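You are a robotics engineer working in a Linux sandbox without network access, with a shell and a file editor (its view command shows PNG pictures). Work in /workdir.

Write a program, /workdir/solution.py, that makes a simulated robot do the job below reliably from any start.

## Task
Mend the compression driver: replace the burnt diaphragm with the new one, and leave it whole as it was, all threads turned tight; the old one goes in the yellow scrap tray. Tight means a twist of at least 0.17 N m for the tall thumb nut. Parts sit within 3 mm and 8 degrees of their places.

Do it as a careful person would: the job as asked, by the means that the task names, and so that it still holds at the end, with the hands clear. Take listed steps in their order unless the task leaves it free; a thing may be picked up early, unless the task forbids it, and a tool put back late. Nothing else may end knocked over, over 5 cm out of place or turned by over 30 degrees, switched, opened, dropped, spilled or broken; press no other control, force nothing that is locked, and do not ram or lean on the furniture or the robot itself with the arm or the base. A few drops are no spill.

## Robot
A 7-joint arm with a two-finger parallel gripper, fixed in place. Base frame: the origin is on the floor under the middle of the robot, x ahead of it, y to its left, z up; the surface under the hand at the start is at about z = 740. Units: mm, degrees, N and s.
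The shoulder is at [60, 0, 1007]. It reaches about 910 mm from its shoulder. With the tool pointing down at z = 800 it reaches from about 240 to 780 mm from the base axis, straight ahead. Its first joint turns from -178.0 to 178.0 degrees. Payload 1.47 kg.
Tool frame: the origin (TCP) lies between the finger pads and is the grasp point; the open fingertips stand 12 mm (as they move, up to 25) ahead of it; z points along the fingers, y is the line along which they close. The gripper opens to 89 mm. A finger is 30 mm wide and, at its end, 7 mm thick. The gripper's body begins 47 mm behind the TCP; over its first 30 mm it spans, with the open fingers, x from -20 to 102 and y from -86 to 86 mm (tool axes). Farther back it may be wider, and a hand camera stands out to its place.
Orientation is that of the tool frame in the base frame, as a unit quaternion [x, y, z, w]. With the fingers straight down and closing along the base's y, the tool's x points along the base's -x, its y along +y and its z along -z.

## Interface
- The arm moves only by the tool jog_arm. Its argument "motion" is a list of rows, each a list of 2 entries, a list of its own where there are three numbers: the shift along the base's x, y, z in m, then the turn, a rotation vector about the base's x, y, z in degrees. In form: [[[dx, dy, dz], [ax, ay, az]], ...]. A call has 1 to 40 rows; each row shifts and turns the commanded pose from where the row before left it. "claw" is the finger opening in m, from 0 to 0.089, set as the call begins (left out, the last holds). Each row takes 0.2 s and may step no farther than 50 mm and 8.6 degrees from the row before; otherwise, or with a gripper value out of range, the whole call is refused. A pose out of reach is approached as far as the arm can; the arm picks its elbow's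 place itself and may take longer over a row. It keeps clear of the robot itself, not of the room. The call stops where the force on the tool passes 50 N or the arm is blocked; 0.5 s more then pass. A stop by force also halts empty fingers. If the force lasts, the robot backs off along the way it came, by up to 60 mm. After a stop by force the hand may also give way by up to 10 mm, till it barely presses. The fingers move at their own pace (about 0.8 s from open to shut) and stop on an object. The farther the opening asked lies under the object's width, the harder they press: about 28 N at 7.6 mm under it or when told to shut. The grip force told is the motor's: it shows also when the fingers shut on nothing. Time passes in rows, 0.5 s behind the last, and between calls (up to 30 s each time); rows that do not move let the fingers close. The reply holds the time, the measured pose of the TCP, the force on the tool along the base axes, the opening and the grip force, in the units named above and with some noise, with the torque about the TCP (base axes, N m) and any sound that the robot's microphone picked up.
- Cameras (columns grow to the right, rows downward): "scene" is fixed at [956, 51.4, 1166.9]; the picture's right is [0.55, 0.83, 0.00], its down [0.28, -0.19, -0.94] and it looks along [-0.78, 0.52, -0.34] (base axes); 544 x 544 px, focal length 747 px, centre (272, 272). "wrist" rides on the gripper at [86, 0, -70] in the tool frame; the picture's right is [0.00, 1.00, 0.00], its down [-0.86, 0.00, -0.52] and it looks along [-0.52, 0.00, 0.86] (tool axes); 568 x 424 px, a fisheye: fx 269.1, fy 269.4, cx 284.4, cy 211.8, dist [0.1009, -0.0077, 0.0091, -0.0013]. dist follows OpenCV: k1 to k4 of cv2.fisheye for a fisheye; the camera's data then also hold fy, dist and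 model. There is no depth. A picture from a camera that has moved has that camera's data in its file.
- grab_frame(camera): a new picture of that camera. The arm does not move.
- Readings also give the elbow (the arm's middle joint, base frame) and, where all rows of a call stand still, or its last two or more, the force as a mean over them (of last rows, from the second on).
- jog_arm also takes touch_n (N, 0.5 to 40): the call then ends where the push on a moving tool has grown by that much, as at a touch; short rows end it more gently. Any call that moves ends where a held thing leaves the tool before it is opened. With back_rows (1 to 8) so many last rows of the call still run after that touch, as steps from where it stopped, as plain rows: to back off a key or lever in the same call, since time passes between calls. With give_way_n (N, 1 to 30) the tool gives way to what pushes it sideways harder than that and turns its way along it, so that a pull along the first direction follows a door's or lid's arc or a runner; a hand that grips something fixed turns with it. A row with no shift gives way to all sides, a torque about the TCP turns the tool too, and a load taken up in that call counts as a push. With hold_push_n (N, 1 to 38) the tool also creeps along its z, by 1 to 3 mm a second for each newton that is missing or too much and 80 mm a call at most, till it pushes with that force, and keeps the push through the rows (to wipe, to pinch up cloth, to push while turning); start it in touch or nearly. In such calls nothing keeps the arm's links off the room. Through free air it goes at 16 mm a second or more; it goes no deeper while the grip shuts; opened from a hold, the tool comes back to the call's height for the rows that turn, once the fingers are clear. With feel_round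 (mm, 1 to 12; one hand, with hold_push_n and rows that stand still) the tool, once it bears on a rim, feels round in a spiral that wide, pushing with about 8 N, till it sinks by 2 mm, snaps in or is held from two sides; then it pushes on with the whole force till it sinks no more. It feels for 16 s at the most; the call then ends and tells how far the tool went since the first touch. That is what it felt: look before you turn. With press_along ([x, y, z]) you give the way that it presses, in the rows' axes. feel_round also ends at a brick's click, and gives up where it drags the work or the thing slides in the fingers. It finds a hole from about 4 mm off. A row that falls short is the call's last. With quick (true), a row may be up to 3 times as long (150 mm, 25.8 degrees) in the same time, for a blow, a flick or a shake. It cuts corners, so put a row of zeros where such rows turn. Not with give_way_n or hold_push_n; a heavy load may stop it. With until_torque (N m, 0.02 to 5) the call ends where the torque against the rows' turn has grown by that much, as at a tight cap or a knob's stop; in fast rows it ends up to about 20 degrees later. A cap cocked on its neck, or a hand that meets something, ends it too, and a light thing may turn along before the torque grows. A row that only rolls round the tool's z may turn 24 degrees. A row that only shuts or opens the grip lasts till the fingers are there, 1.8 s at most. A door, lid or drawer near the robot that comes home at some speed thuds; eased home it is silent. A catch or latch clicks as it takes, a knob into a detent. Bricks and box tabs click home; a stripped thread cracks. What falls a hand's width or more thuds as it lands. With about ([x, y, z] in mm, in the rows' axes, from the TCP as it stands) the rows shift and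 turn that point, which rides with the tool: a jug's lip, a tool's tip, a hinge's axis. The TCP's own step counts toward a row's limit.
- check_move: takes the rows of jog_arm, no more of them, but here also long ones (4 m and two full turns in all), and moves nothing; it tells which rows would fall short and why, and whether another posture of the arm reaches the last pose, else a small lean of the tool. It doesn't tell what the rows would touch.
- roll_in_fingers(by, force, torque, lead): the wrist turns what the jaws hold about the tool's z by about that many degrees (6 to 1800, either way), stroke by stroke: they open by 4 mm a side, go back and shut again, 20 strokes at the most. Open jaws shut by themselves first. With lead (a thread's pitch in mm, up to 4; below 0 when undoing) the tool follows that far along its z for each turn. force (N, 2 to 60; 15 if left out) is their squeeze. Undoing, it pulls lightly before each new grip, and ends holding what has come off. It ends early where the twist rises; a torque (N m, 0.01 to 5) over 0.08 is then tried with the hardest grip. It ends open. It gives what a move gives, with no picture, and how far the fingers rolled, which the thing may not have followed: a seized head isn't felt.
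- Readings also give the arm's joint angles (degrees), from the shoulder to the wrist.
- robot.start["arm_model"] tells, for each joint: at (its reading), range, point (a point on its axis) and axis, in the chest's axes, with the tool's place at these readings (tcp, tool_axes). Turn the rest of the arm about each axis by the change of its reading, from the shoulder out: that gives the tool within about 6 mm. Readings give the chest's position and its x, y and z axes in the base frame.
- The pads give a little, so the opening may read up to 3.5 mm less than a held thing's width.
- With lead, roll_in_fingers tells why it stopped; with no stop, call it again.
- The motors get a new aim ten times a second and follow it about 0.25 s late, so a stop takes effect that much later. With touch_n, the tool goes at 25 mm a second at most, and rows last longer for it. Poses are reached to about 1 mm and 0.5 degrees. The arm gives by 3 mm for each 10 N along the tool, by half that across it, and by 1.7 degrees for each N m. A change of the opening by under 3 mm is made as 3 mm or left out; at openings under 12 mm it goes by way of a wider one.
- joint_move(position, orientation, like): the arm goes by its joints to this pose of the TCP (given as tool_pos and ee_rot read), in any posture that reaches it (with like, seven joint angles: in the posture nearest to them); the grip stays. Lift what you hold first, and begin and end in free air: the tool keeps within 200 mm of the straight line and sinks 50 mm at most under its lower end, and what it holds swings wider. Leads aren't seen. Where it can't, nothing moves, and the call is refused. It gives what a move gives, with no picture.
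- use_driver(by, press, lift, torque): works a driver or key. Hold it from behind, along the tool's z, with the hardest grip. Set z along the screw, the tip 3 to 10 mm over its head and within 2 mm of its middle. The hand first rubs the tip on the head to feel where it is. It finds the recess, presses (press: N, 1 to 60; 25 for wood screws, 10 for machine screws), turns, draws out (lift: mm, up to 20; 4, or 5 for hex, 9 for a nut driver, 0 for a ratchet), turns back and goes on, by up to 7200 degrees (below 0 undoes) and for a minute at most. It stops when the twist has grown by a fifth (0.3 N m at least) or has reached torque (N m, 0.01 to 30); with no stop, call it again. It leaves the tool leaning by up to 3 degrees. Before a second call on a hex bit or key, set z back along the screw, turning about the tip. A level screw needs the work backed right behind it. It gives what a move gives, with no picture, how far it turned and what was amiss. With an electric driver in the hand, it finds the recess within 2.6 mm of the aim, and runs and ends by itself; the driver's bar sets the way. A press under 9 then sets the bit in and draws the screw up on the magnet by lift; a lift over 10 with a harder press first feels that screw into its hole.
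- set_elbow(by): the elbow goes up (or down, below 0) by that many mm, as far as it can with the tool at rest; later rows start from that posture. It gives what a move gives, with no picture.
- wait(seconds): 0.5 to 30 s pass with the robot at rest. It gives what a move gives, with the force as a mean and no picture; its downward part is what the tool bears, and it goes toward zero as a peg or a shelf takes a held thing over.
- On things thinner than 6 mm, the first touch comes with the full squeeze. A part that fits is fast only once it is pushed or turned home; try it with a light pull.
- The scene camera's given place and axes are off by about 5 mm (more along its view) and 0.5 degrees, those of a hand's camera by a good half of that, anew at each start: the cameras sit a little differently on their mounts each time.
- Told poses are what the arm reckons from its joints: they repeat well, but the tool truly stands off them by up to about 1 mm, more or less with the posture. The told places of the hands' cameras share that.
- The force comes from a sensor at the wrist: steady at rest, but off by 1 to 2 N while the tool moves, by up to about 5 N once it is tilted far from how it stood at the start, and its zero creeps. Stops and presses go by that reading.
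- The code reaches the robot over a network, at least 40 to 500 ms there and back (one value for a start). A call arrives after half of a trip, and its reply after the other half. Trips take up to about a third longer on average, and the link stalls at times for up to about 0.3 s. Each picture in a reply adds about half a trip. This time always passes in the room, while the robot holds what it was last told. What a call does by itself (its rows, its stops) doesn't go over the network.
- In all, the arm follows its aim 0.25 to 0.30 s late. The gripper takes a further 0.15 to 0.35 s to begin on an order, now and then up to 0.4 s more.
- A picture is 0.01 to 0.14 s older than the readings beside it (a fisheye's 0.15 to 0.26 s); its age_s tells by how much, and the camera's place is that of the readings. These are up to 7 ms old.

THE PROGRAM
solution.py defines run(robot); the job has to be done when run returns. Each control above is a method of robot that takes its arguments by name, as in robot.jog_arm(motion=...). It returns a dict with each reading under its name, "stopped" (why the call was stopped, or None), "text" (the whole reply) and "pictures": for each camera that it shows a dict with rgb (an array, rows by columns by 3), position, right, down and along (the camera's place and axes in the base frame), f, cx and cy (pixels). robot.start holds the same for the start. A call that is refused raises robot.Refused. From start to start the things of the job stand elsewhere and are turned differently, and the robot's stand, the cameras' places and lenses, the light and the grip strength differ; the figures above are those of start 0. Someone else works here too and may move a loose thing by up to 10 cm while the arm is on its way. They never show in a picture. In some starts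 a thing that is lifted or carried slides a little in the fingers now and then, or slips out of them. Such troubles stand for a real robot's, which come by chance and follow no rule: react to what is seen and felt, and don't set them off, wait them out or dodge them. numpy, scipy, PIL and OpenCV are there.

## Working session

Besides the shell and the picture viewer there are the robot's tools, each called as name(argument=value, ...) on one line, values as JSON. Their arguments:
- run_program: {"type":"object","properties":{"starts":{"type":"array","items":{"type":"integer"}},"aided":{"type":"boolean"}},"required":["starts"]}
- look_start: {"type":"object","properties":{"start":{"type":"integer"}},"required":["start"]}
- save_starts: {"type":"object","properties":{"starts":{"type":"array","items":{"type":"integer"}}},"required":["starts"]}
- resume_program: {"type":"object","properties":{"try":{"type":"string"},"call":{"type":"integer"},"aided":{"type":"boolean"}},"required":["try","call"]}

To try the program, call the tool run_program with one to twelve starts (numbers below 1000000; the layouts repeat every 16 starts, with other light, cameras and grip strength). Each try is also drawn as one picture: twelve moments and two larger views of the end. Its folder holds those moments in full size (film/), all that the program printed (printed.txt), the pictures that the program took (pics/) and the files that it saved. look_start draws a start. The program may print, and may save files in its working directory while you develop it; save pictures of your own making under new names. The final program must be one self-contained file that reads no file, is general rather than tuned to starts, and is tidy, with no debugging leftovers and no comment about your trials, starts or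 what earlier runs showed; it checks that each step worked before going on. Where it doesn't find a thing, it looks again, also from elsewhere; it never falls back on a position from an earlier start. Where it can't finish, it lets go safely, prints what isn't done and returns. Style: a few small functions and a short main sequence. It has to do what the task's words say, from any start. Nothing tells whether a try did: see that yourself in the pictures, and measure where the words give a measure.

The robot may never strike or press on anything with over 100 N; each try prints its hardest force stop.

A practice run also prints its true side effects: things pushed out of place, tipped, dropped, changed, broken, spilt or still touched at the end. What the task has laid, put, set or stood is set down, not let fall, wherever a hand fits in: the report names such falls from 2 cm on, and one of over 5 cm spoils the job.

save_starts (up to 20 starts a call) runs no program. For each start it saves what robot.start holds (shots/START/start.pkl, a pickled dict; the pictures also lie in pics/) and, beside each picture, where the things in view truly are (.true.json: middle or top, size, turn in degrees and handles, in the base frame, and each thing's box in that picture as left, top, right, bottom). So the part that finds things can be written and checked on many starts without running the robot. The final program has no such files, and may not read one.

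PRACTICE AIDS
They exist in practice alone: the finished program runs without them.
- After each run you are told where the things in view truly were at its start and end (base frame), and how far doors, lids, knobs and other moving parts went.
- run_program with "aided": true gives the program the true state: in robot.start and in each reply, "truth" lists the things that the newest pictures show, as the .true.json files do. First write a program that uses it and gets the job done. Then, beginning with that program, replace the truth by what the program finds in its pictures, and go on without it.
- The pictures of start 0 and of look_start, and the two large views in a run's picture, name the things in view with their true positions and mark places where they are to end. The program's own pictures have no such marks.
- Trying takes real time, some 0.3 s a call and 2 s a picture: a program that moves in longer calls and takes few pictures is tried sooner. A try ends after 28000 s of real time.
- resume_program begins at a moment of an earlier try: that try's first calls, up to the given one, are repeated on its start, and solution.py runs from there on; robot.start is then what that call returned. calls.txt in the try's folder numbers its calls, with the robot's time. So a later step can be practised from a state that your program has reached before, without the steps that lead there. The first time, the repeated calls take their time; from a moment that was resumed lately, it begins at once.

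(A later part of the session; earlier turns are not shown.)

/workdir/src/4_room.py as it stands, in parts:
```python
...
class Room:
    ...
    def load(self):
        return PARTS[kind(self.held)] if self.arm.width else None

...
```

```bash
cd /workdir && cat src/5_parts.py
```

```text
# ---------------------------------------------------------------- finding loose parts

HEAD = 35.8 * UP                  # the middle of a nut's head
FALLEN_NUT = np.vstack([rim(41.9 * UP, 12.3, FAR), rim(41.6 * UP, 12.3, NEAR), rim(29.8 * UP, 12.3, NEAR), rim(29.6 * UP, 12.3, BENEATH),
                        rim(0 * UP, 6.3, NEAR), rim(0 * UP, 6.3, BENEATH), flanks(31, 41, 12.3), flanks(2, 20, 6.3)])


def recognise(views, part, guess):
    """A part's exact pose from a close guess, and the share of its edges that fit."""
    pose, share = fit_part(views, part.outline, guess, [4, 4, 3, 6, 6, 0.01], reaches=(12, 8, 5, 3, 2))
    if part.marks is not None:
        pose = best_turn(views, part.marks, pose, np.arange(-part.period / 2, part.period / 2, 2))
        pose, share = fit_part(views, edges(part), pose, [4, 4, 3, 6, 6, 3], reaches=(3, 2, 2))
    if tilt(pose) < part.wobble:
        pose, share = fit_part(views, edges(part), upright(pose, pose[2], pose[5]), [2, 2, 2, 0.01, 0.01, 2], reaches=(3, 2))
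    return pose, share


def lying(head, way, lean=78):
    """The pose of a fallen nut, with its head at a point and facing a given way."""
    pose = leaning(ORIGIN, lean, way, 0)
    return np.r_[head - placed(pose, HEAD), pose[3:]]


def recognise_fallen(views, p):
    """The pose of a nut that lies on its side or stands on its head at a point, and the share of its edges that fit."""
    views, reaches = [view.matte() for view in views], (12, 8, 5, 3, 2)
    fits = [fit_part(views, FALLEN_NUT, lying(p[:3] + 12 * UP, way), [5, 5, 5, 12, 12, 0.01], reaches=reaches) for way in range(0, 360, 24)]
    fits.append(fit_part(views, FALLEN_NUT, lying(p[:3] + 6 * UP, 0, 179), [5, 5, 3, 0.01, 0.01, 0.01], reaches=reaches))
    return max(fits, key=lambda fit: fit[1])


def centre(name, pose):
    return placed(pose, HEAD if kind(name) == "nut" else PARTS[kind(name)].top * UP)


def cylinder(pose, radius, height):
    return placed(pose, polar(radius, np.arange(0, 360, 15), [[0], [height]]).reshape(-1, 3))


def sightings(room, name, views, near):
    """Rough poses of a part on the bench near a point or on the driver, the likeliest first."""
    driver, lifts = room.places["driver"], np.array([-26, -14, 4] if kind(name) == "nut" else [0])
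    nuts = [cylinder(room.places[nut], 14, 44) for nut in NUTS if nut != name and nut in room.places]
    body = [cylinder(driver, 63, DRIVER_TOP)] * (name != "driver")
    found = spots(name, [view.without(nuts + body) for view in views], near, room.level + lifts, 200)
    if body and apart(driver, near) < 150:
        found += spots(name, [view.without(nuts) for view in views], driver, room.level + DRIVER_TOP + lifts + 8 * (len(lifts) > 1), 52)
    return [pose for _, pose in sorted(found, key=lambda sighting: -sighting[0]) if room.depth[0] < pose[:3] @ room.inward < room.depth[1] - 15]


def examine(room, name, views, rough, yaw):
    """The best fit of a part at a rough pose, and the share of its edges that fit."""
    floor = room.floor(rough, but=name)
    if kind(name) != "nut":
        return recognise(views, PARTS[kind(name)], upright(rough, rough[2], yaw))
    fit = recognise(views, PARTS["nut"], upright(rough, floor, yaw))
    return fit if fit[1] > 0.65 else max(fit, recognise_fallen(views, at(rough, floor)), key=lambda fit: fit[1])


def locate(room, name):
    """Finds a part exactly: where it was last known, else at each likely spot round about, also seen from high up."""
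    part, last = PARTS[kind(name)], room.places[name]
    views = room.look_round(centre(name, last), *[(45, 25), (55, 45)] if kind(name) == "nut" else [(50, 30), (60, 55), (50, 30)])
    pose, share = recognise(views, part, last) if tilt(last) < 45 else (last, 0)
    seen, here, tried = list(views), centre(name, last), []
    for attempt in range(12):
        LOG("locate", name, "last", last[:3], "fit", pose, share)
        if share > (0.62 if attempt == 0 else 0.45):
            room.places[name] = pose
            return pose
        if attempt % 4 == 2:
            seen += room.look_round(here if attempt > 2 else centre(name, last), (190, 60), (190, 60), (190, 60))
        rough = next((pose for pose in sightings(room, name, seen, last) if sum(apart(pose, old) < 20 for old in tried) < 1 + attempt // 6), None)
        if rough is None:
            continue
        if attempt or apart(rough, here) > 30:
            here = at(rough, room.floor(rough, but=name) + part.top)
            views = room.look_round(here, (45, 30), (55, 55), (45, 30))
            seen += views
            rough = next((pose for pose in sightings(room, name, views, here) if apart(pose, here) < 25), rough)
        tried.append(rough)
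        pose, share = examine(room, name, views, rough, last[5])
    raise Trouble("did not find the " + kind(name))


# ---------------------------------------------------------------- moving loose parts

SLACK = 11.0                      # how much wider than a part the fingers open

# A place for a part: the turn after which it fits again, the height of the pins it goes over, and how near is near enough.
Goal = namedtuple("Goal", "pose period pins within")


def roominess(room, name, tools):
    """How much room, up to 1, the hand has at each of these poses round a part; easy headings count a little more."""
    width = PARTS[kind(name)].width
    points = np.vstack([hand_points(width), hand_points(width + SLACK)])
    wrist = apart(np.array([placed(tool, 250 * UP) for tool in tools]), SHOULDER)
    twist = abs(tools[:, 5] - bearing(tools[0]))
    limits = [room.clearance(tools, points) / (2.5 * MARGIN), room.space(tools, points, 0.3, but=name) / 8,
              (wrist - 170) / 40, (760 - wrist) / 40, (165 - twist - tilt(tools[0]) / 2) / 15]
    return np.minimum(np.min(limits, 0), 1) - (twist + abs(tools[:, 5] - room.arm.aim[5])) / 3000


def grips(name, pose):
    """The tool poses that hold a part from above."""
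    return np.array([np.r_[placed(pose, PARTS[kind(name)].grip * UP), pose[3:5], yaw] for yaw in bearing(pose) + np.arange(-150, 151, 5.0)])


def placings(hold, goal):
    """The tool poses that put a part, held so, at its goal."""
    tools = np.array([carried(ORIGIN, hold, goal.pose + [0, 0, 0, 0, 0, angle]) for angle in range(0, 360, goal.period)])
    tools[:, 5] = bearing(goal.pose) + wrap(tools[:, 5] - bearing(goal.pose))
    return tools


def grab(room, name, tools, score):
    """Grips a part from the best tool pose that the hand gets to, and lifts it; tells whether it is held."""
    arm, part = room.arm, PARTS[kind(name)]
    for _ in range(3):
        tool = tools[score.argmax()]
        LOG("grab", name, tool, score.max())
        above = np.r_[placed(tool, 24 * UP), tool[3:]]
        if room.travel(above, grip=part.width + SLACK):
            arm.settle(above)
            if arm.go(tool + arm.aim - above, step=3, touch_n=4):
                break
            arm.go(above)
        score = score - (abs(wrap(tools[:, 5] - tool[5], 180)) < 25) - (score == score.max())
    else:
        return False
    if not arm.grasp(part.width):
        arm.release(part.width + SLACK)
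        arm.go(above)
        return False
    room.held, room.hold = name, carried(room.places.pop(name), arm.pose(), ORIGIN)
    arm.shift(20 * UP, step=3)
    return True


def take(room, name, goal):
    """Picks up a part so that the hand has room both here and at the goal; tells whether it is held."""
    pose = room.places[name]
    tools, later = grips(name, pose), grips(name, goal.pose)
    fits = abs(wrap(pose[5] + later[:, 5] - tools[:, 5, None] - goal.pose[5], goal.period)) < 2.6
    free, free_later = roominess(room, name, tools), np.where(fits, roominess(room, name, later), -9).max(1)
    return grab(room, name, tools, np.minimum(free, free_later) + 0.2 * (free + free_later))


def check_hold(room):
    """Sees how the held part lies in the fingers, where it may have slid."""
    part, view, tool = room.load(), room.look(), room.arm.pose()
    view, model = (view.matte(), FALLEN_NUT) if tilt(room.hold) > 20 and kind(room.held) == "nut" else (view, edges(part))
    pose, share = fit_part([view], model, carried(room.hold, ORIGIN, tool), [3, 0.5, 3, 1, 5, 3], facing=tool[5])
    LOG("hold", room.held, room.hold, "->", carried(pose, tool, ORIGIN), share)
    if tilt(carried(pose, tool, ORIGIN)) < part.wobble:
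        pose, share = fit_part([view], model, np.r_[pose[:3], tool[3:5], pose[5]], [2, 0.5, 2, 0.01, 0.01, 2], reaches=(3, 2), facing=tool[5])
        LOG("    square", carried(pose, tool, ORIGIN), share)
    if share > 0.4:
        room.hold = carried(pose, tool, ORIGIN)


def approach(room, pose, pins, doubt=2.7):
    """Brings the held part down at a pose until it bears; tells how far over that pose it stopped."""
    arm = room.arm
    if not room.travel(raised(carried(ORIGIN, room.hold, pose), pins + 14)):
        return math.inf
    check_hold(room)
    tool = carried(ORIGIN, room.hold, pose)
    arm.settle(raised(tool, pins + 4))
    arm.touch_down(tool[2] - 6)
    if pins and arm.pos[2] > tool[2] + doubt:
        arm.feel_round()
    LOG("approach", room.held, arm.pos - tool[:3])
    return arm.pos[2] - tool[2]


def let_go(room):
    """Opens the fingers and lifts them clear of the part."""
    arm, part = room.arm, room.load()
    room.places[room.held] = carried(room.hold, ORIGIN, arm.pose())
    arm.release(part.width + SLACK)
    arm.go(np.r_[placed(arm.aim, 26 * UP), arm.aim[3:]], step=10)


def set_down(room, goal):
    """Sets the held part down at its goal, turned so that the hand has most room; tells whether it got there."""
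    tools = placings(room.hold, goal)
    pose = carried(room.hold, ORIGIN, tools[roominess(room, room.held, tools).argmax()])
    for _ in range(2):
        if approach(room, pose, goal.pins) < 3.5:
            let_go(room)
            return True
        room.arm.shift((goal.pins + 5) * UP, step=3)
    return False


def has_arrived(pose, goal):
    return (apart(pose, goal.pose) < goal.within and abs(pose[2] - goal.pose[2]) < 2.5 and tilt(pose) < 4
            and abs(wrap(pose[5] - goal.pose[5], goal.period)) < 5)


def move(room, name, find_goal, lift=take, put=set_down):
    """Brings a part to its goal and sees that it is there; picks it up again if it slips or sits badly."""
    goal = find_goal(room, name)
    for attempt in range(12):
        pose = locate(room, name)
        if has_arrived(pose, goal):
            return
        try:
            if kind(name) == "nut" and tilt(pose) > 30:
                stand_up(room, name)
            elif lift(room, name, goal):
                for _ in range(3):
                    if put(room, goal):
                        break
                    goal = find_goal(room, name)
            if room.load() and not set_down(room, free_place(room, name)):
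                break
        except Slipped:
            print("the", kind(name), "slipped from the fingers")
            fallen = carried(room.hold, ORIGIN, room.arm.pose())
            on_driver = apart(fallen, room.places["driver"]) < 60
            room.places[name] = upright(fallen, room.level + DRIVER_TOP * on_driver, fallen[5])
            room.arm.shift(40 * UP)
    raise Trouble("could not bring the " + kind(name) + " to its place")


# ---------------------------------------------------------------- where the parts go

def free_place(room, name):
    """A bare patch of the bench near the driver."""
    driver, posts = room.places["driver"], room.posts(but=name)[1:]
    for attempt in range(5):
        ground, wood, _ = mosaic(room.overview, "wood", driver, room.level, 420, 6)
        bare = 6 * cv2.distanceTransform(cv2.medianBlur((wood > 0.5).astype(np.uint8), 3), cv2.DIST_L2, 5).ravel()
        ground = ground.reshape(-1, 3)
        if attempt and bare[best] > PARTS[kind(name)].radius + 5:
            return Goal(upright(ground[best], room.level, 0), 5, 0, 30)
        space = np.minimum(bare, (apart(ground[:, None], posts) - posts[:, 3]).min(1))
        score = np.minimum(space, 100) - apart(ground, driver) / 15 - np.maximum(abs(apart(ground, SHOULDER) - 470) - 150, 0)
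        best = next(k for k in np.argsort(-score) if room.clearance([upright(ground[k], room.level + 45, bearing(ground[k]) + 90)], hand_points(60)) > 20)
        LOG("free", ground[best], space[best])
        room.overview += room.look_round(ground[best], (100, 60))
    raise Trouble("found no bare place on the bench")


def tray_floor(room, name):
    """The middle of the scrap tray, as it stands now."""
    for _ in range(4):
        tray = room.places["tray"]
        seen = spot("tray", room.look_round(tray[:3], (130, 70), (130, 70)), tray, room.level, 170)
        LOG("tray", seen)
        if seen is not None and apart(seen, tray) < 30:
            room.places["tray"] = seen
            return Goal(upright(seen, room.level + TRAY_FLOOR, 0), 5, 0, 22)
        if seen is None:
            seen = spot("tray", overlook(room, bearing(tray)), tray, room.level, 250)
        room.places["tray"] = tray if seen is None else seen
    raise Trouble("did not find the scrap tray")


def diaphragm_seat(room, name):
    """The place between the two locating pins of the open driver."""
    driver = locate(room, "driver")
    room.places["driver"] = driver = upright(driver, room.level, driver[5])
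    views = room.look_round(driver[:3] + DRIVER_TOP * UP, (50, 35), (50, 45))
    seat = raised(best_turn(views, LOCATING_PINS, driver, [0, 90]), DRIVER_TOP)
    LOG("seat", seat)
    return Goal(seat, 180, 6, 2.2)


def cover_seat(room, name):
    """The cover's place on the studs, turned as it was at first."""
    return Goal(raised(room.places["driver"], DRIVER_TOP), 360, 17, 2.5)
```

```bash
cd /workdir && cat src/6_nuts.py src/7_fallen.py src/9_main.py dev/wrap.py dev/e15.py dev/build.sh
```

```text
# ---------------------------------------------------------------- thumb nuts

NUT = PARTS["nut"]
PITCH, THREAD = 0.8, 5.0          # the thread's pitch and length
SNUG, TIGHT, ENOUGH = 0.12, 0.24, 0.2             # twists in N m: seated, aimed at, and still safely tight


def sweep(room, nut):
    """The widest span of headings over which the hand can turn a nut."""
    yaws = bearing(nut) + np.arange(-144, 145, 4.0)
    clear = room.clearance([upright(nut, nut[2] + NUT.grip, yaw) for yaw in yaws], hand_points(NUT.width + SLACK))
    for margin, steps in ((2 * MARGIN, 40), (1.4 * MARGIN, 25), (MARGIN, 15), (MARGIN / 2, 10)):
        ends = np.flatnonzero(np.diff(np.r_[0, clear > margin, 0])).reshape(-1, 2)
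        if len(ends) and np.ptp(ends, axis=1).max() > steps:
            first, last = ends[np.ptp(ends, axis=1).argmax()]
            return yaws[first], yaws[last - 1]
    raise Trouble("the hand has no room to turn a nut")


def straddle(room, axis, yaw):
    """Lowers the open fingers round the head of a nut on the driver; tells whether they got there."""
    tool = upright(axis, axis[2], yaw)
    if room.travel(raised(tool, 20), grip=NUT.width + SLACK) and room.arm.go(tool, step=4, touch_n=6):
        return True
    room.arm.go(raised(tool, 20))
    return False


def swing(arm, axis, yaw):
    """Opens the fingers and brings them round a nut's axis to a heading."""
    arm.width = None
    arm.go(upright(axis, axis[2], arm.aim[5]), upright(axis, axis[2], yaw), grip=NUT.width + SLACK - 2)


def stroke(room, axis, start, end, **options):
    """Turns a nut from one heading to another; tells how far, and where its axis is felt to be."""
    arm, seated = room.arm, room.level + FLANGE_TOP + NUT.grip
    swing(arm, axis, start)
    arm.go(upright(axis, axis[2], end), grip=NUT.width - SQUEEZE, rest=2, **options)
    if arm.gap < NUT.width - 4:
        raise Trouble("the fingers missed a nut")
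    turned = arm.aim[5] - start
    height = np.clip(axis[2] + PITCH * turned / 360, seated, seated + THREAD)
    return abs(turned), at(axis[:2] + np.clip(0.15 * arm.force[:2], -0.8, 0.8), height)


def is_on_thread(arm):
    """Pulls lightly at the held nut."""
    start = arm.pos[2]
    for _ in range(6):
        arm.shift(2.5 * UP, rest=2)
        if arm.pos[2] > start + 2 or arm.force[2] < -4:
            break
    return arm.pos[2] < start + 2


def unscrew(room, name, goal):
    """Takes a nut, turning it off its stud if it is on one; tells whether it is held."""
    arm, nut = room.arm, room.places[name]
    if apart(nut, placed(room.places["driver"], STUDS)).min() > 4:
        return take(room, name, goal)
    out = np.clip(nut[2] - room.level - FLANGE_TOP - 1, 0, THREAD)
    (low, high), axis, total = sweep(room, nut), at(nut, room.level + FLANGE_TOP + out + NUT.grip), 360 * out / PITCH
    if not straddle(room, axis, (low + high) / 2):
        return False
    while total < 2 * 360 * THREAD / PITCH:
        turned, axis = stroke(room, axis, low, high)
        total += turned
        if total > 0.8 * 360 * THREAD / PITCH and not is_on_thread(arm):
            LOG("off", name, total, "axis", axis, "seen", nut, "stud", placed(room.places["driver"], STUDS)[NUTS.index(name)])
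            arm.width, room.held, room.hold = arm.gap, name, np.r_[-NUT.grip * UP, 0, 0, 0]
            del room.places[name]
            arm.shift(14 * UP, step=3)
            return True
    raise Trouble("a nut did not come off")


def start_thread(room, stud, yaw):
    """Sets the held nut on a stud and turns it under a light push; tells whether the thread took."""
    arm = room.arm
    over = approach(room, upright(stud, stud[2] + THREAD, yaw + room.hold[5]), 4, doubt=2.0)
    nut = raised(carried(room.hold, ORIGIN, arm.aim), -3)
    arm.go(*[carried(ORIGIN, room.hold, nut - [0, 0, 0, 0, 0, angle]) for angle in (0, 30, 60)], rest=2)
    LOG("start", over, arm.pos, arm.force)
    if is_on_thread(arm):
        return True
    arm.shift(10 * UP, step=3)
    return False


def screw_on(room, goal):
    """Starts the held nut on its stud and runs it down until it is snug; tells whether the thread took."""
    arm, (low, high) = room.arm, sweep(room, goal.pose)
    if not any(start_thread(room, goal.pose, high) for _ in range(2)):
        return False
    room.places[room.held], axis, total, stops = goal.pose, at(goal.pose, goal.pose[2] + THREAD + NUT.grip), 0, 0
    while total < 1.5 * 360 * THREAD / PITCH and stops < 3:
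        turned, axis = stroke(room, axis, high, low, until_torque=SNUG)
        total, stops = total + turned, stops + 1 if arm.stopped else 0
        if stops and total > 0.85 * 360 * THREAD / PITCH:
            break
    LOG("on", room.held, total, stops, "axis", axis, "goal", goal.pose)
    arm.release(NUT.width + SLACK)
    arm.shift(26 * UP, step=10)
    return True


def tighten(room, name):
    """Turns a snug nut on in small steps until it takes the full twist."""
    arm, nut, twists = room.arm, room.places[name], []
    (low, high), axis = sweep(room, nut), at(nut, room.level + FLANGE_TOP + NUT.grip)
    if not straddle(room, axis, high):
        raise Trouble("the fingers did not get round a nut")
    for _ in range(8):
        swing(arm, axis, high)
        zero = np.mean([arm.rest() for _ in range(3)])
        arm.go(grip=0, rest=2)
        for yaw in np.arange(high - 4, max(low, high - 110), -4.0):
            arm.go(upright(axis, axis[2], yaw))
            twists.append(arm.twist - zero)
            if sum(twist >= TIGHT for twist in twists) >= 2:
                break
        if sum(twist >= ENOUGH for twist in twists) >= 2:
            break
    LOG("tight", name, zero, np.array(twists))
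    arm.release(NUT.width + SLACK)
    arm.shift(26 * UP, step=10)
    if sum(twist >= ENOUGH for twist in twists) < 2:
        raise Trouble("a nut did not get tight")


def parking_pin(room, name):
    """The pin of the plate on which a nut waits."""
    pin = placed(room.places["plate"], PINS[NUTS.index(name)])
    return Goal(upright(pin, room.level + PLATE_TOP, 0), 5, 12, 6)


def own_stud(room, name):
    """The place on the cover that a nut came from."""
    stud = placed(room.places["driver"], STUDS[NUTS.index(name)])
    return Goal(upright(stud, room.level + FLANGE_TOP, 0), 5, 4, 3)


# ---------------------------------------------------------------- a fallen nut

def side_grips(nut, leans):
    """The tool poses that hold a lying nut by its head, with the hand leaning over that end."""
    head, way = placed(nut, HEAD), heading(frame(nut)[:, 2])
    return np.array([leaning(placed(leaning(head, lean, way, way), np.array([-6, 0, 20])), lean, way, bearing(head) + wrap(yaw - bearing(head)))
                     for lean in leans for yaw in (way, way + 180)])


def lay_aside(room, name):
    """Moves a lying nut to where the hand can lean over it."""
    arm, place = room.arm, free_place(room, name).pose[:3] + 12 * UP
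    nuts = [lying(place, way) for way in range(0, 360, 30)]
    nut = max(nuts, key=lambda nut: roominess(room, name, side_grips(nut, [40])).max() + roominess(room, name, side_grips(nut, [0])).min())
    tools = side_grips(room.places[name], [0])
    score = roominess(room, name, tools)
    if grab(room, name, tools, score):
        tool = min(side_grips(nut, [0]), key=lambda tool: abs(wrap(heading(frame(carried(room.hold, ORIGIN, tool))[:, 2]) - heading(frame(nut)[:, 2]))))
        room.travel(raised(tool, 25))
        arm.touch_down(tool[2] - 4)
        let_go(room)


def stand_up(room, name):
    """Stands a lying nut on its pin: the hand leans one way to grip it and the other way to set it down."""
    nut, pin = room.places[name], parking_pin(room, name)
    tools = side_grips(nut, [40, 32, 48])
    later = [roominess(room, name, placings(carried(nut, tool, ORIGIN), pin._replace(period=15))).max() for tool in tools]
    score = np.minimum(roominess(room, name, tools), later) - 0.02 * np.arange(len(tools))
    LOG("stand_up", nut, roominess(room, name, tools), np.array(later))
    if score.max() < 0.3 or not grab(room, name, tools, score):
        lay_aside(room, name)
    elif not any(set_down(room, pin) for _ in range(2)):
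        raise Trouble("could not stand a fallen nut on its pin")


# ---------------------------------------------------------------- the job

def withdraw(room):
    """Sets down whatever the hand still holds and lifts the hand clear."""
    arm = room.arm
    try:
        if arm.width:
            set_down(room, free_place(room, room.held))
    except (Trouble, Slipped):
        pass
    if arm.width:
        arm.width = None
        arm.touch_down(room.level + 15)
    arm.release(max(arm.gap + SLACK, 40))
    arm.go(upright(arm.aim, max(arm.aim[2], room.level + 220), arm.aim[5]), step=20)


def run(robot):
    room = Room(Arm(robot))
    crosswise = [NUTS[k] for k in (0, 2, 1, 3)]
    steps = [("find the things", survey), ("find the driver", calibrate), ("find the plate", find_plate),
             *[("take off " + nut, move, nut, parking_pin, unscrew) for nut in crosswise],
             ("take off the cover", move, "cover", free_place),
             ("scrap the burnt diaphragm", move, "burnt diaphragm", tray_floor),
             ("put in the new diaphragm", move, "new diaphragm", diaphragm_seat),
             ("put the cover back", move, "cover", cover_seat),
             *[("screw on " + nut, move, nut, own_stud, unscrew, screw_on) for nut in crosswise],
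             *[("tighten " + nut, tighten, nut) for nut in crosswise]]
    for done, (_, step, *arguments) in enumerate(steps):
        try:
            LOG("=====", _, room.arm.reply["time_s"]); save(room, "room%02d.pkl" % done)
            step(room, *arguments)
        except (Trouble, robot.Refused) as trouble:
            print(f"stopped: {trouble}; not done:", ", ".join(step[0] for step in steps[done:]))
            break
    else:
        print("the driver is mended")
    withdraw(room)

# ---- development wrapper
import pickle, time, traceback
np.set_printoptions(precision=2, suppress=True, linewidth=220)
_log = open("log.txt", "w")
def LOG(*a):
    print("##", *[np.round(x, 2) if isinstance(x, (float, np.ndarray)) else x for x in a], file=_log, flush=True)
class Spy:
    def __init__(self, robot):
        self.robot, self.start, self.Refused, self.n, self.last = robot, robot.start, robot.Refused, 0, robot.start
    def __getattr__(self, name):
        def call(**kw):
            r = getattr(self.robot, name)(**kw); self.n += 1
            if name == "grab_frame":
                pickle.dump((r, {k: v for k, v in self.last.items() if k != "pictures"}), open("v%03d.pkl" % self.n, "wb"))
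                print(self.n, "picture", [(t["name"][:7], t["centre"], t.get("yaw"), t.get("tilt")) for t in r.get("truth", []) if "centre" in t and t["name"][:4] in ("comp","new ","driv","tall","burn")] or "", file=_log, flush=True)
            elif "tool_pos" in r:
                self.last = r
                R = Rotation.from_quat(r["ee_rot"]).as_matrix()
                m = np.array(kw["motion"]).sum(0) if "motion" in kw else np.zeros((2, 3))
                extra = [l for l in r["text"].split("\n") if l.split(":")[0] not in ("time_s","tool_pos","ee_rot","ft_force","mean force","moment","finger_gap","finger_force","joint angles","elbow","chest position","chest axes") and not l.startswith(("joints allow","stopped"))]
                print(self.n, r["time_s"], name[:4], np.round(m[0]*1000,1).tolist(), round(m[1][2]), {k: v for k, v in kw.items() if k != "motion"} or "", "->", r["tool_pos"], "%.1f" % heading(R[:, 0]), "F", r.get("mean force", r["ft_force"]), "M", r["moment"], "g", r["finger_gap"], r["finger_force"], "j", r["joint angles"][2], r["joint angles"][6], (r["stopped"] or "")[:70], extra or "", file=_log, flush=True)
            return r
        return call
_run = run
def run(robot):
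    try:
        _run(Spy(robot))
    except Exception:
        traceback.print_exc(file=_log); _log.flush(); raise
def save(room, name="room.pkl"):
    pickle.dump({k: v for k, v in vars(room).items() if k not in ("arm",)} | {"overview": [(v.picture, v.tool_pos, v.tool_axes, 89) for v in room.overview] if name in ("room.pkl", "room03.pkl") else []}, open(name, "wb"))
def restore(robot, path):
    room = Room(Arm(robot)); d = pickle.load(open("/workdir/runs/" + path, "rb"))
    if isinstance(d, tuple): d = dict(zip(("mount", "level", "places", "leaflet", "wall", "wood"), d))
    if not d["overview"] and path[-10:-6] == "room": d["overview"] = pickle.load(open("/workdir/runs/" + path[:-6] + "03.pkl", "rb"))["overview"]
    vars(room).update(d); room.overview = [View(*a, room.mount) for a in room.overview]
    for v in room.overview: room.prepare(v)
    if room.depth is None: find_edges(room)
    if room.arm.reply["finger_force"] > 10 and room.arm.gap > 5: room.arm.width = room.arm.gap
    return room

def run(robot):
    room=Room(Arm(robot)); arm=room.arm
    survey(room); calibrate(room); find_plate(room); save(room,"room03.pkl")
    rng=np.random.default_rng(int(abs(arm.pos[0]*100)))
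    def dropper(share):
        done=[]
        def put(room,goal):
            if done: return set_down(room,goal)
            done.append(1)
            tools=placings(room.hold,own_stud(room,room.held)); tool=raised(tools[roominess(room,room.held,tools).argmax()],25)
            P=list(room.plan(arm.aim,tool,room.body(25))); k=min(int(share*len(P)),len(P)-1)
            arm.go(*P[:k+1]); arm.width=None; LOG("DROP",share,arm.pos)
            rows=np.diff(np.array(P[k:k+4]+[P[min(k+3,len(P)-1)]]),axis=0)
            arm.note(robot.jog_arm(motion=[[(r[:3]/1000).tolist(),[0,0,float(r[5])]] for r in rows],claw=0.045)); arm.aim=arm.aim+rows.sum(0)
            raise Slipped
        return put
    try:
        for name in ("nut 1","nut 2"): move(room,name,parking_pin,unscrew)
        for k in range(8):
            name=("nut 1","nut 2")[k%2]; LOG("===== drop",k,name,arm.reply["time_s"]); save(room,"room%02d.pkl"%(10+k))
            locate(room,name); take(room,name,own_stud(room,name))
            try: dropper([.4,.1,.6,.25,.8,.7,.9,1][k]+rng.uniform(-.05,.05))(room,None)
            except Slipped:
                fallen=carried(room.hold,ORIGIN,arm.pose()); room.places[name]=upright(fallen,room.level+DRIVER_TOP*(apart(fallen,room.places["driver"])<60),fallen[5]); arm.shift(40*UP)
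            move(room,name,parking_pin,unscrew); print("ok",k,end="; ")
    except Trouble as t: print(t)
#!/bin/bash
# usage: build.sh main.py  -> dev build
cd /workdir; cat src/[1-8]*.py ${1:-src/9_main.py} dev/wrap.py > solution.py; python3 -m py_compile solution.py && wc -l solution.py
```

```bash
cd /workdir && cat dev/ed.py dev/lg.sh dev/calls.sh; ls runs | tail -20; grep -h -o "arm was blocked[^\[]*" runs/021_*/log.txt | sort | uniq -c; grep -h "joint\|set_" runs/021_*/log.txt | cut -c1-330 | tail -12
```

```text
def sub(p, a, b):
    s=open(p).read(); assert s.count(a)==1, (p, a, s.count(a)); open(p,'w').write(s.replace(a,b))
def between(p, a, b, new):
    s=open(p).read(); i=s.index(a); j=s.index(b,i) if b else len(s); open(p,'w').write(s[:i]+new+s[j:])
H,V,A,R,P,N,F,M=['/workdir/src/'+n for n in ('1_head.py','2_view.py','3_arm.py','4_room.py','5_parts.py','6_nuts.py','7_fallen.py','9_main.py')]
#!/bin/bash
# short log: only notes, stops, grips
grep -E "^##|stopped|Error|Trouble|line |sound|went" /workdir/runs/$1/log.txt | sed -E "s/ jog_ / /; s/stopped in row/ST/; s/: the force on the tool changed by.*//; s/ j [-0-9.]+ [-0-9.]+//; s/  +/ /g" | cut -c1-${2:-210}
#!/bin/bash
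awk '/=====/{printf "%d:%s(%s %s %s) ", n++, prev, $3,$5,$6} {if ($1 ~ /^[0-9]+$/) prev=$1}' /workdir/runs/$1/log.txt; echo
011_start62
012_start0
012_start10
012_start13
012_start2
013_start10
014_start10
015_start10
016_start10
017_start10
018_start10
019_start0
019_start1
019_start2
019_start3
020_start3
021_start4
021_start5
021_start6
021_start8
      1 arm was blocked (arm near the robot's body); the 
86 200.1 set_ [0.0, 0.0, 0.0] 0 {'by': 300} -> [359.6, 148.0, 839.2] -91.3 F [-0.3, -0.3, -0.5] M [0.06, -0.06, 0.0] g 69.6 0.1 j 18.1 112.7  ['out of reach, approached as far as the arm can: row 1']
93 217.2 set_ [0.0, 0.0, 0.0] 0 {'by': 300} -> [270.0, -291.2, 888.7] 62.3 F [0.0, -0.5, -0.3] M [0.08, -0.01, 0.0] g 69.6 0.1 j -13.0 -112.9  ['out of reach, approached as far as the arm can: row 1']
126 334.5 set_ [0.0, 0.0, 0.0] 0 {'by': 300} -> [307.8, 103.5, 824.9] 24.1 F [0.2, -0.5, -0.1] M [0.1, 0.02, 0.0] g 35.2 0.0 j 12.6 -5.2  ['out of reach, approached as far as the arm can: row 1']
131 350.0 set_ [0.0, 0.0, 0.0] 0 {'by': 300} -> [304.6, 146.0, 836.9] -87.7 F [-0.4, -0.4, -0.5] M [0.07, -0.06, 0.0] g 70.4 0.1 j 27.4 105.9  ['out of reach, approached as far as the arm can: row 1']
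166 418.8 set_ [0.0, 0.0, 0.0] 0 {'by': 300} -> [372.8, -348.1, 877.0] 65.3 F [0.1, -0.1, -0.1] M [0.02, 0.01, 0.01] g 70.4 0.1 j -40.4 -118.9  ['out of reach, approached as far as the arm can: row 1']
191 450.2 set_ [0.0, 0.0, 0.0] 0 {'by': 300} -> [337.3, -274.0, 1069.8] 90.3 F [0.0, 0.0, -0.5] M [0.01, -0.01, 0.0] g 70.4 0.1 j -31.0 -125.0  ['out of reach, approached as far as the arm can: row 1']
199 462.1 set_ [0.0, 0.0, 0.0] 0 {'by': 300} -> [274.3, 25.1, 868.0] 56.3 F [-0.2, -0.6, 0.2] M [0.09, -0.02, 0.0] g 70.4 0.1 j 14.2 -59.3  ['out of reach, approached as far as the arm can: row 1']
203 470.1 set_ [0.0, 0.0, 0.0] 0 {'by': 300} -> [307.6, 102.5, 856.6] -93.4 F [0.0, -0.3, -0.3] M [0.06, -0.01, 0.0] g 70.4 0.0 j 18.7 105.6  ['out of reach, approached as far as the arm can: row 1']
235 514.9 set_ [0.0, 0.0, 0.0] 0 {'by': 300} -> [343.8, 44.7, 878.3] 124.7 F [-0.1, -0.4, -0.5] M [0.06, -0.02, 0.0] g 70.4 0.0 j -27.0 -101.4  ['out of reach, approached as far as the arm can: row 1']
242 528.2 set_ [0.0, 0.0, 0.0] 0 {'by': 300} -> [190.3, 174.0, 895.1] -30.7 F [-0.3, -0.5, -0.3] M [0.08, -0.04, 0.0] g 70.4 0.0 j 6.3 79.2  ['out of reach, approached as far as the arm can: row 1']
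255 547.9 set_ [0.0, 0.0, 0.0] 0 {'by': 300} -> [340.1, 81.9, 835.3] 131.7 F [-0.2, -0.5, -0.4] M [0.07, -0.03, 0.0] g 70.4 0.1 j -30.5 -101.7  ['out of reach, approached as far as the arm can: row 1']
265 563.1 set_ [0.0, 0.0, 0.0] 0 {'by': 300} -> [201.8, 162.0, 912.4] -12.6 F [0.4, -0.3, -0.8] M [0.06, 0.07, 0.01] g 70.4 0.1 j 8.2 54.8  ['out of reach, approached as far as the arm can: row 1']
```

```bash
cd /workdir && f=$(grep -l "arm was blocked" runs/021_*/log.txt); echo $f; n=$(grep -n "arm was blocked" $f | cut -d: -f1); sed -n "$((n-16)),$((n+3))p" $f | cut -c1-300; grep -n "blocked" -r runs/021_*/calls.txt | cut -c1-400
```

```text
runs/021_start6/log.txt
422 picture [('compres', [212.0, 504.0, 773.0], 14.0, 0), ('new dia', [70.0, 416.0, 748.0], -147.0, 0), ('driver ', [212.0, 504.0, 809.0], 14.0, 0), ('tall th', [188.0, 464.0, 819.0], 14.0, 0), ('tall th', [252.0, 480.0, 819.0], 14.0, 0), ('tall th', [296.0, 431.0, 750.0], 38.0, 78), ('tall th', [-1
## locate nut 1 guess [296.3  419.14 739.6 ] rough [295.8  418.64 717.6 ] fit [296.17 452.11 744.34  75.14   0.32  -0.  ] 0.54
## stand_up [296.17 452.11 744.34  75.14   0.32  -0.  ] [  -0.46    0.96   -0.46    0.96 -200.1     0.96] [0.98 0.96 0.98 0.96 0.98 0.93]
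## grab nut 1 [296.35 409.25 772.7   40.     0.17  90.25] 0.94
423 949.8 jog_ [-29.9, -25.6, -44.3] -83 {'claw': 0.0358} -> [295.5, 394.2, 791.0] 90.4 F [-0.5, -0.8, -0.5] M [0.15, -0.05, -0.05] g 35.2 0.1 j 8.3 -138.6  
424 950.9 jog_ [0.0, 0.0, 0.0] 0  -> [295.5, 394.1, 791.2] 90.5 F [-0.38, -0.6, -0.38] M [0.13, -0.02, -0.01] g 35.2 0.0 j 8.3 -138.6  
425 952.2 jog_ [0.6, -0.2, 0.0] 0  -> [297.1, 394.3, 791.0] 90.5 F [-0.44, -0.65, -0.38] M [0.12, -0.02, -0.01] g 35.2 0.0 j 8.2 -138.4  
426 953.5 jog_ [-0.5, -0.3, 0.0] 0  -> [296.2, 393.4, 791.1] 90.5 F [-0.34, -0.56, -0.29] M [0.12, -0.03, -0.01] g 35.2 0.1 j 8.2 -138.5  
427 955.7 jog_ [-0.1, 15.4, -18.4] 0 {'touch_n': 4} -> [295.9, 408.4, 772.2] 90.4 F [-0.3, -0.6, -0.4] M [0.14, -0.05, -0.03] g 35.2 0.1 j 8.2 -143.3  
428 958.0 jog_ [0.0, 0.0, 0.0] 0 {'claw': 0.0128} -> [296.0, 408.6, 772.5] 90.5 F [-0.38, -0.48, -0.3] M [0.1, -0.08, -0.05] g 24.0 27.3 j 8.2 -143.3  
429 960.1 jog_ [0.0, 0.0, 20.0] 0  -> [295.9, 409.1, 792.6] 90.5 F [-0.2, -0.7, -0.9] M [0.16, -0.03, -0.02] g 24.0 27.9 j 9.1 -137.0  
430 965.8 jog_ [-408.2, 93.8, 30.4] 85  -> [-39.5, 485.6, 823.9] -179.6 F [-0.3, -0.1, -0.6] M [0.05, -0.05, -0.02] g 24.0 27.4 j 172.7 -32.4  ["out of reach, approached as far as the arm can: row 18 (row 18: the arm would meet the robot's body; short by 6.0 mm and 2.0 degrees)"]
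431 966.8 set_ [0.0, 0.0, 0.0] 0 {'by': 300} -> [-39.0, 485.5, 823.8] -179.7 F [-0.2, -0.3, -1.2] M [0.09, -0.09, 0.01] g 24.0 27.8 j 172.7 -32.3  ['out of reach, approached as far as the arm can: row 1']
432 968.2 jog_ [0.0, 0.0, 150.0] 0  -> [-38.8, 485.3, 936.1] -179.7 F [-0.4, -0.2, -0.9] M [0.09, -0.1, 0.0] g 24.0 28.0 j 170.8 -46.2  ["out of reach, approached as far as the arm can: row 4 (row 4: the arm would meet the robot's body; short by 8.0 mm and 0.0 degrees)"]
433 972.4 join [0.0, 0.0, 0.0] 0 {'position': [-38.8, 485.3, 936.1], 'orientation': [-0.041991476595288645, 0.9588053822590975, 0.15996752988681512, 0.23095312127408918], 'like': [101.57969102525746, 0, 0, 125.0, 0, 51.8, np.float64(-83.43571242887501)]} -> [-38.5, 485.7, 937.1] -179.5 F [-0.2, -0.5
434 973.9 jog_ [-0.7, 0.3, -112.2] 0  -> [-39.1, 485.6, 825.1] -179.3 F [-0.3, -0.3, -0.3] M [0.05, -0.04, 0.02] g 24.0 27.7 j 170.7 -33.3  
435 974.9 jog_ [-72.1, 17.0, -0.8] 15  -> [-39.2, 485.9, 824.0] -179.3 F [-0.3, -0.4, -0.4] M [0.08, -0.04, 0.02] g 24.0 27.7 j 170.5 -33.3 stopped in row 2: the arm was blocked (arm near the robot's body); the ["out of reach, approached as far as the arm can: row 2 (row 2: the arm would meet the ro
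```

```bash
cd /workdir && sed -n 430,438p runs/021_start6/calls.txt | cut -c1-250; grep "^433 " runs/021_start6/log.txt | cut -c290-700; python3 - <<'E'
import pickle,numpy as np
np.set_printoptions(precision=2,suppress=True)
s=pickle.load(open('shots/0/start.pkl','rb'))
for j in s['arm_model']['joints'] if 'joints' in s['arm_model'] else s['arm_model']: print(j)
E
```

```text
430 965.8 s jog_arm
431 966.8 s set_elbow
432 968.2 s jog_arm
433 972.4 s joint_move
434 973.9 s jog_arm
435 974.9 s jog_arm
[-0.2, -0.5, -0.6] M [0.1, -0.04, 0.03] g 24.0 27.7 j 176.4 -46.3  
at
range
point
axis
slides
tcp
tool_axes
```

```bash
cd /workdir && python3 - <<'E'
import pickle,numpy as np
np.set_printoptions(precision=2,suppress=True)
s=pickle.load(open('shots/0/start.pkl','rb'))
for k,v in s['arm_model'].items(): print(k,v)
E
```

```text
at [61.21, -2.11, 0.65, 105.37, 0.02, 76.76, -118.13]
range [[-175.0, 175.0], [-116.0, 118.0], [-175.0, 175.0], [-3.0, 181.0], [-175.0, 175.0], [-95.0, 178.0], [-175.0, 175.0]]
point [[60.0, 0.0, 0.0], [60.0, 0.0, 0.0], [54.8, -9.4, 292.8], [79.6, 36.8, 294.7], [245.2, 346.4, 291.6], [245.2, 346.4, 291.6], [281.1, 413.4, 194.6]]
axis [[0.0, 0.0, 1.0], [-0.8764, 0.4817, 0.0], [-0.0177, -0.0322, 0.9993], [-0.8817, 0.4718, -0.0004], [0.4593, 0.8582, -0.2294], [-0.8817, 0.4718, -0.0001], [0.0, -0.0003, -1.0]]
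slides [False, False, False, False, False, False, False]
tcp [281.1, 413.4, 44.8]
tool_axes [[-1.0, 0.0004, 0.0], [0.0004, 1.0, -0.0003], [0.0, -0.0003, -1.0]]
```

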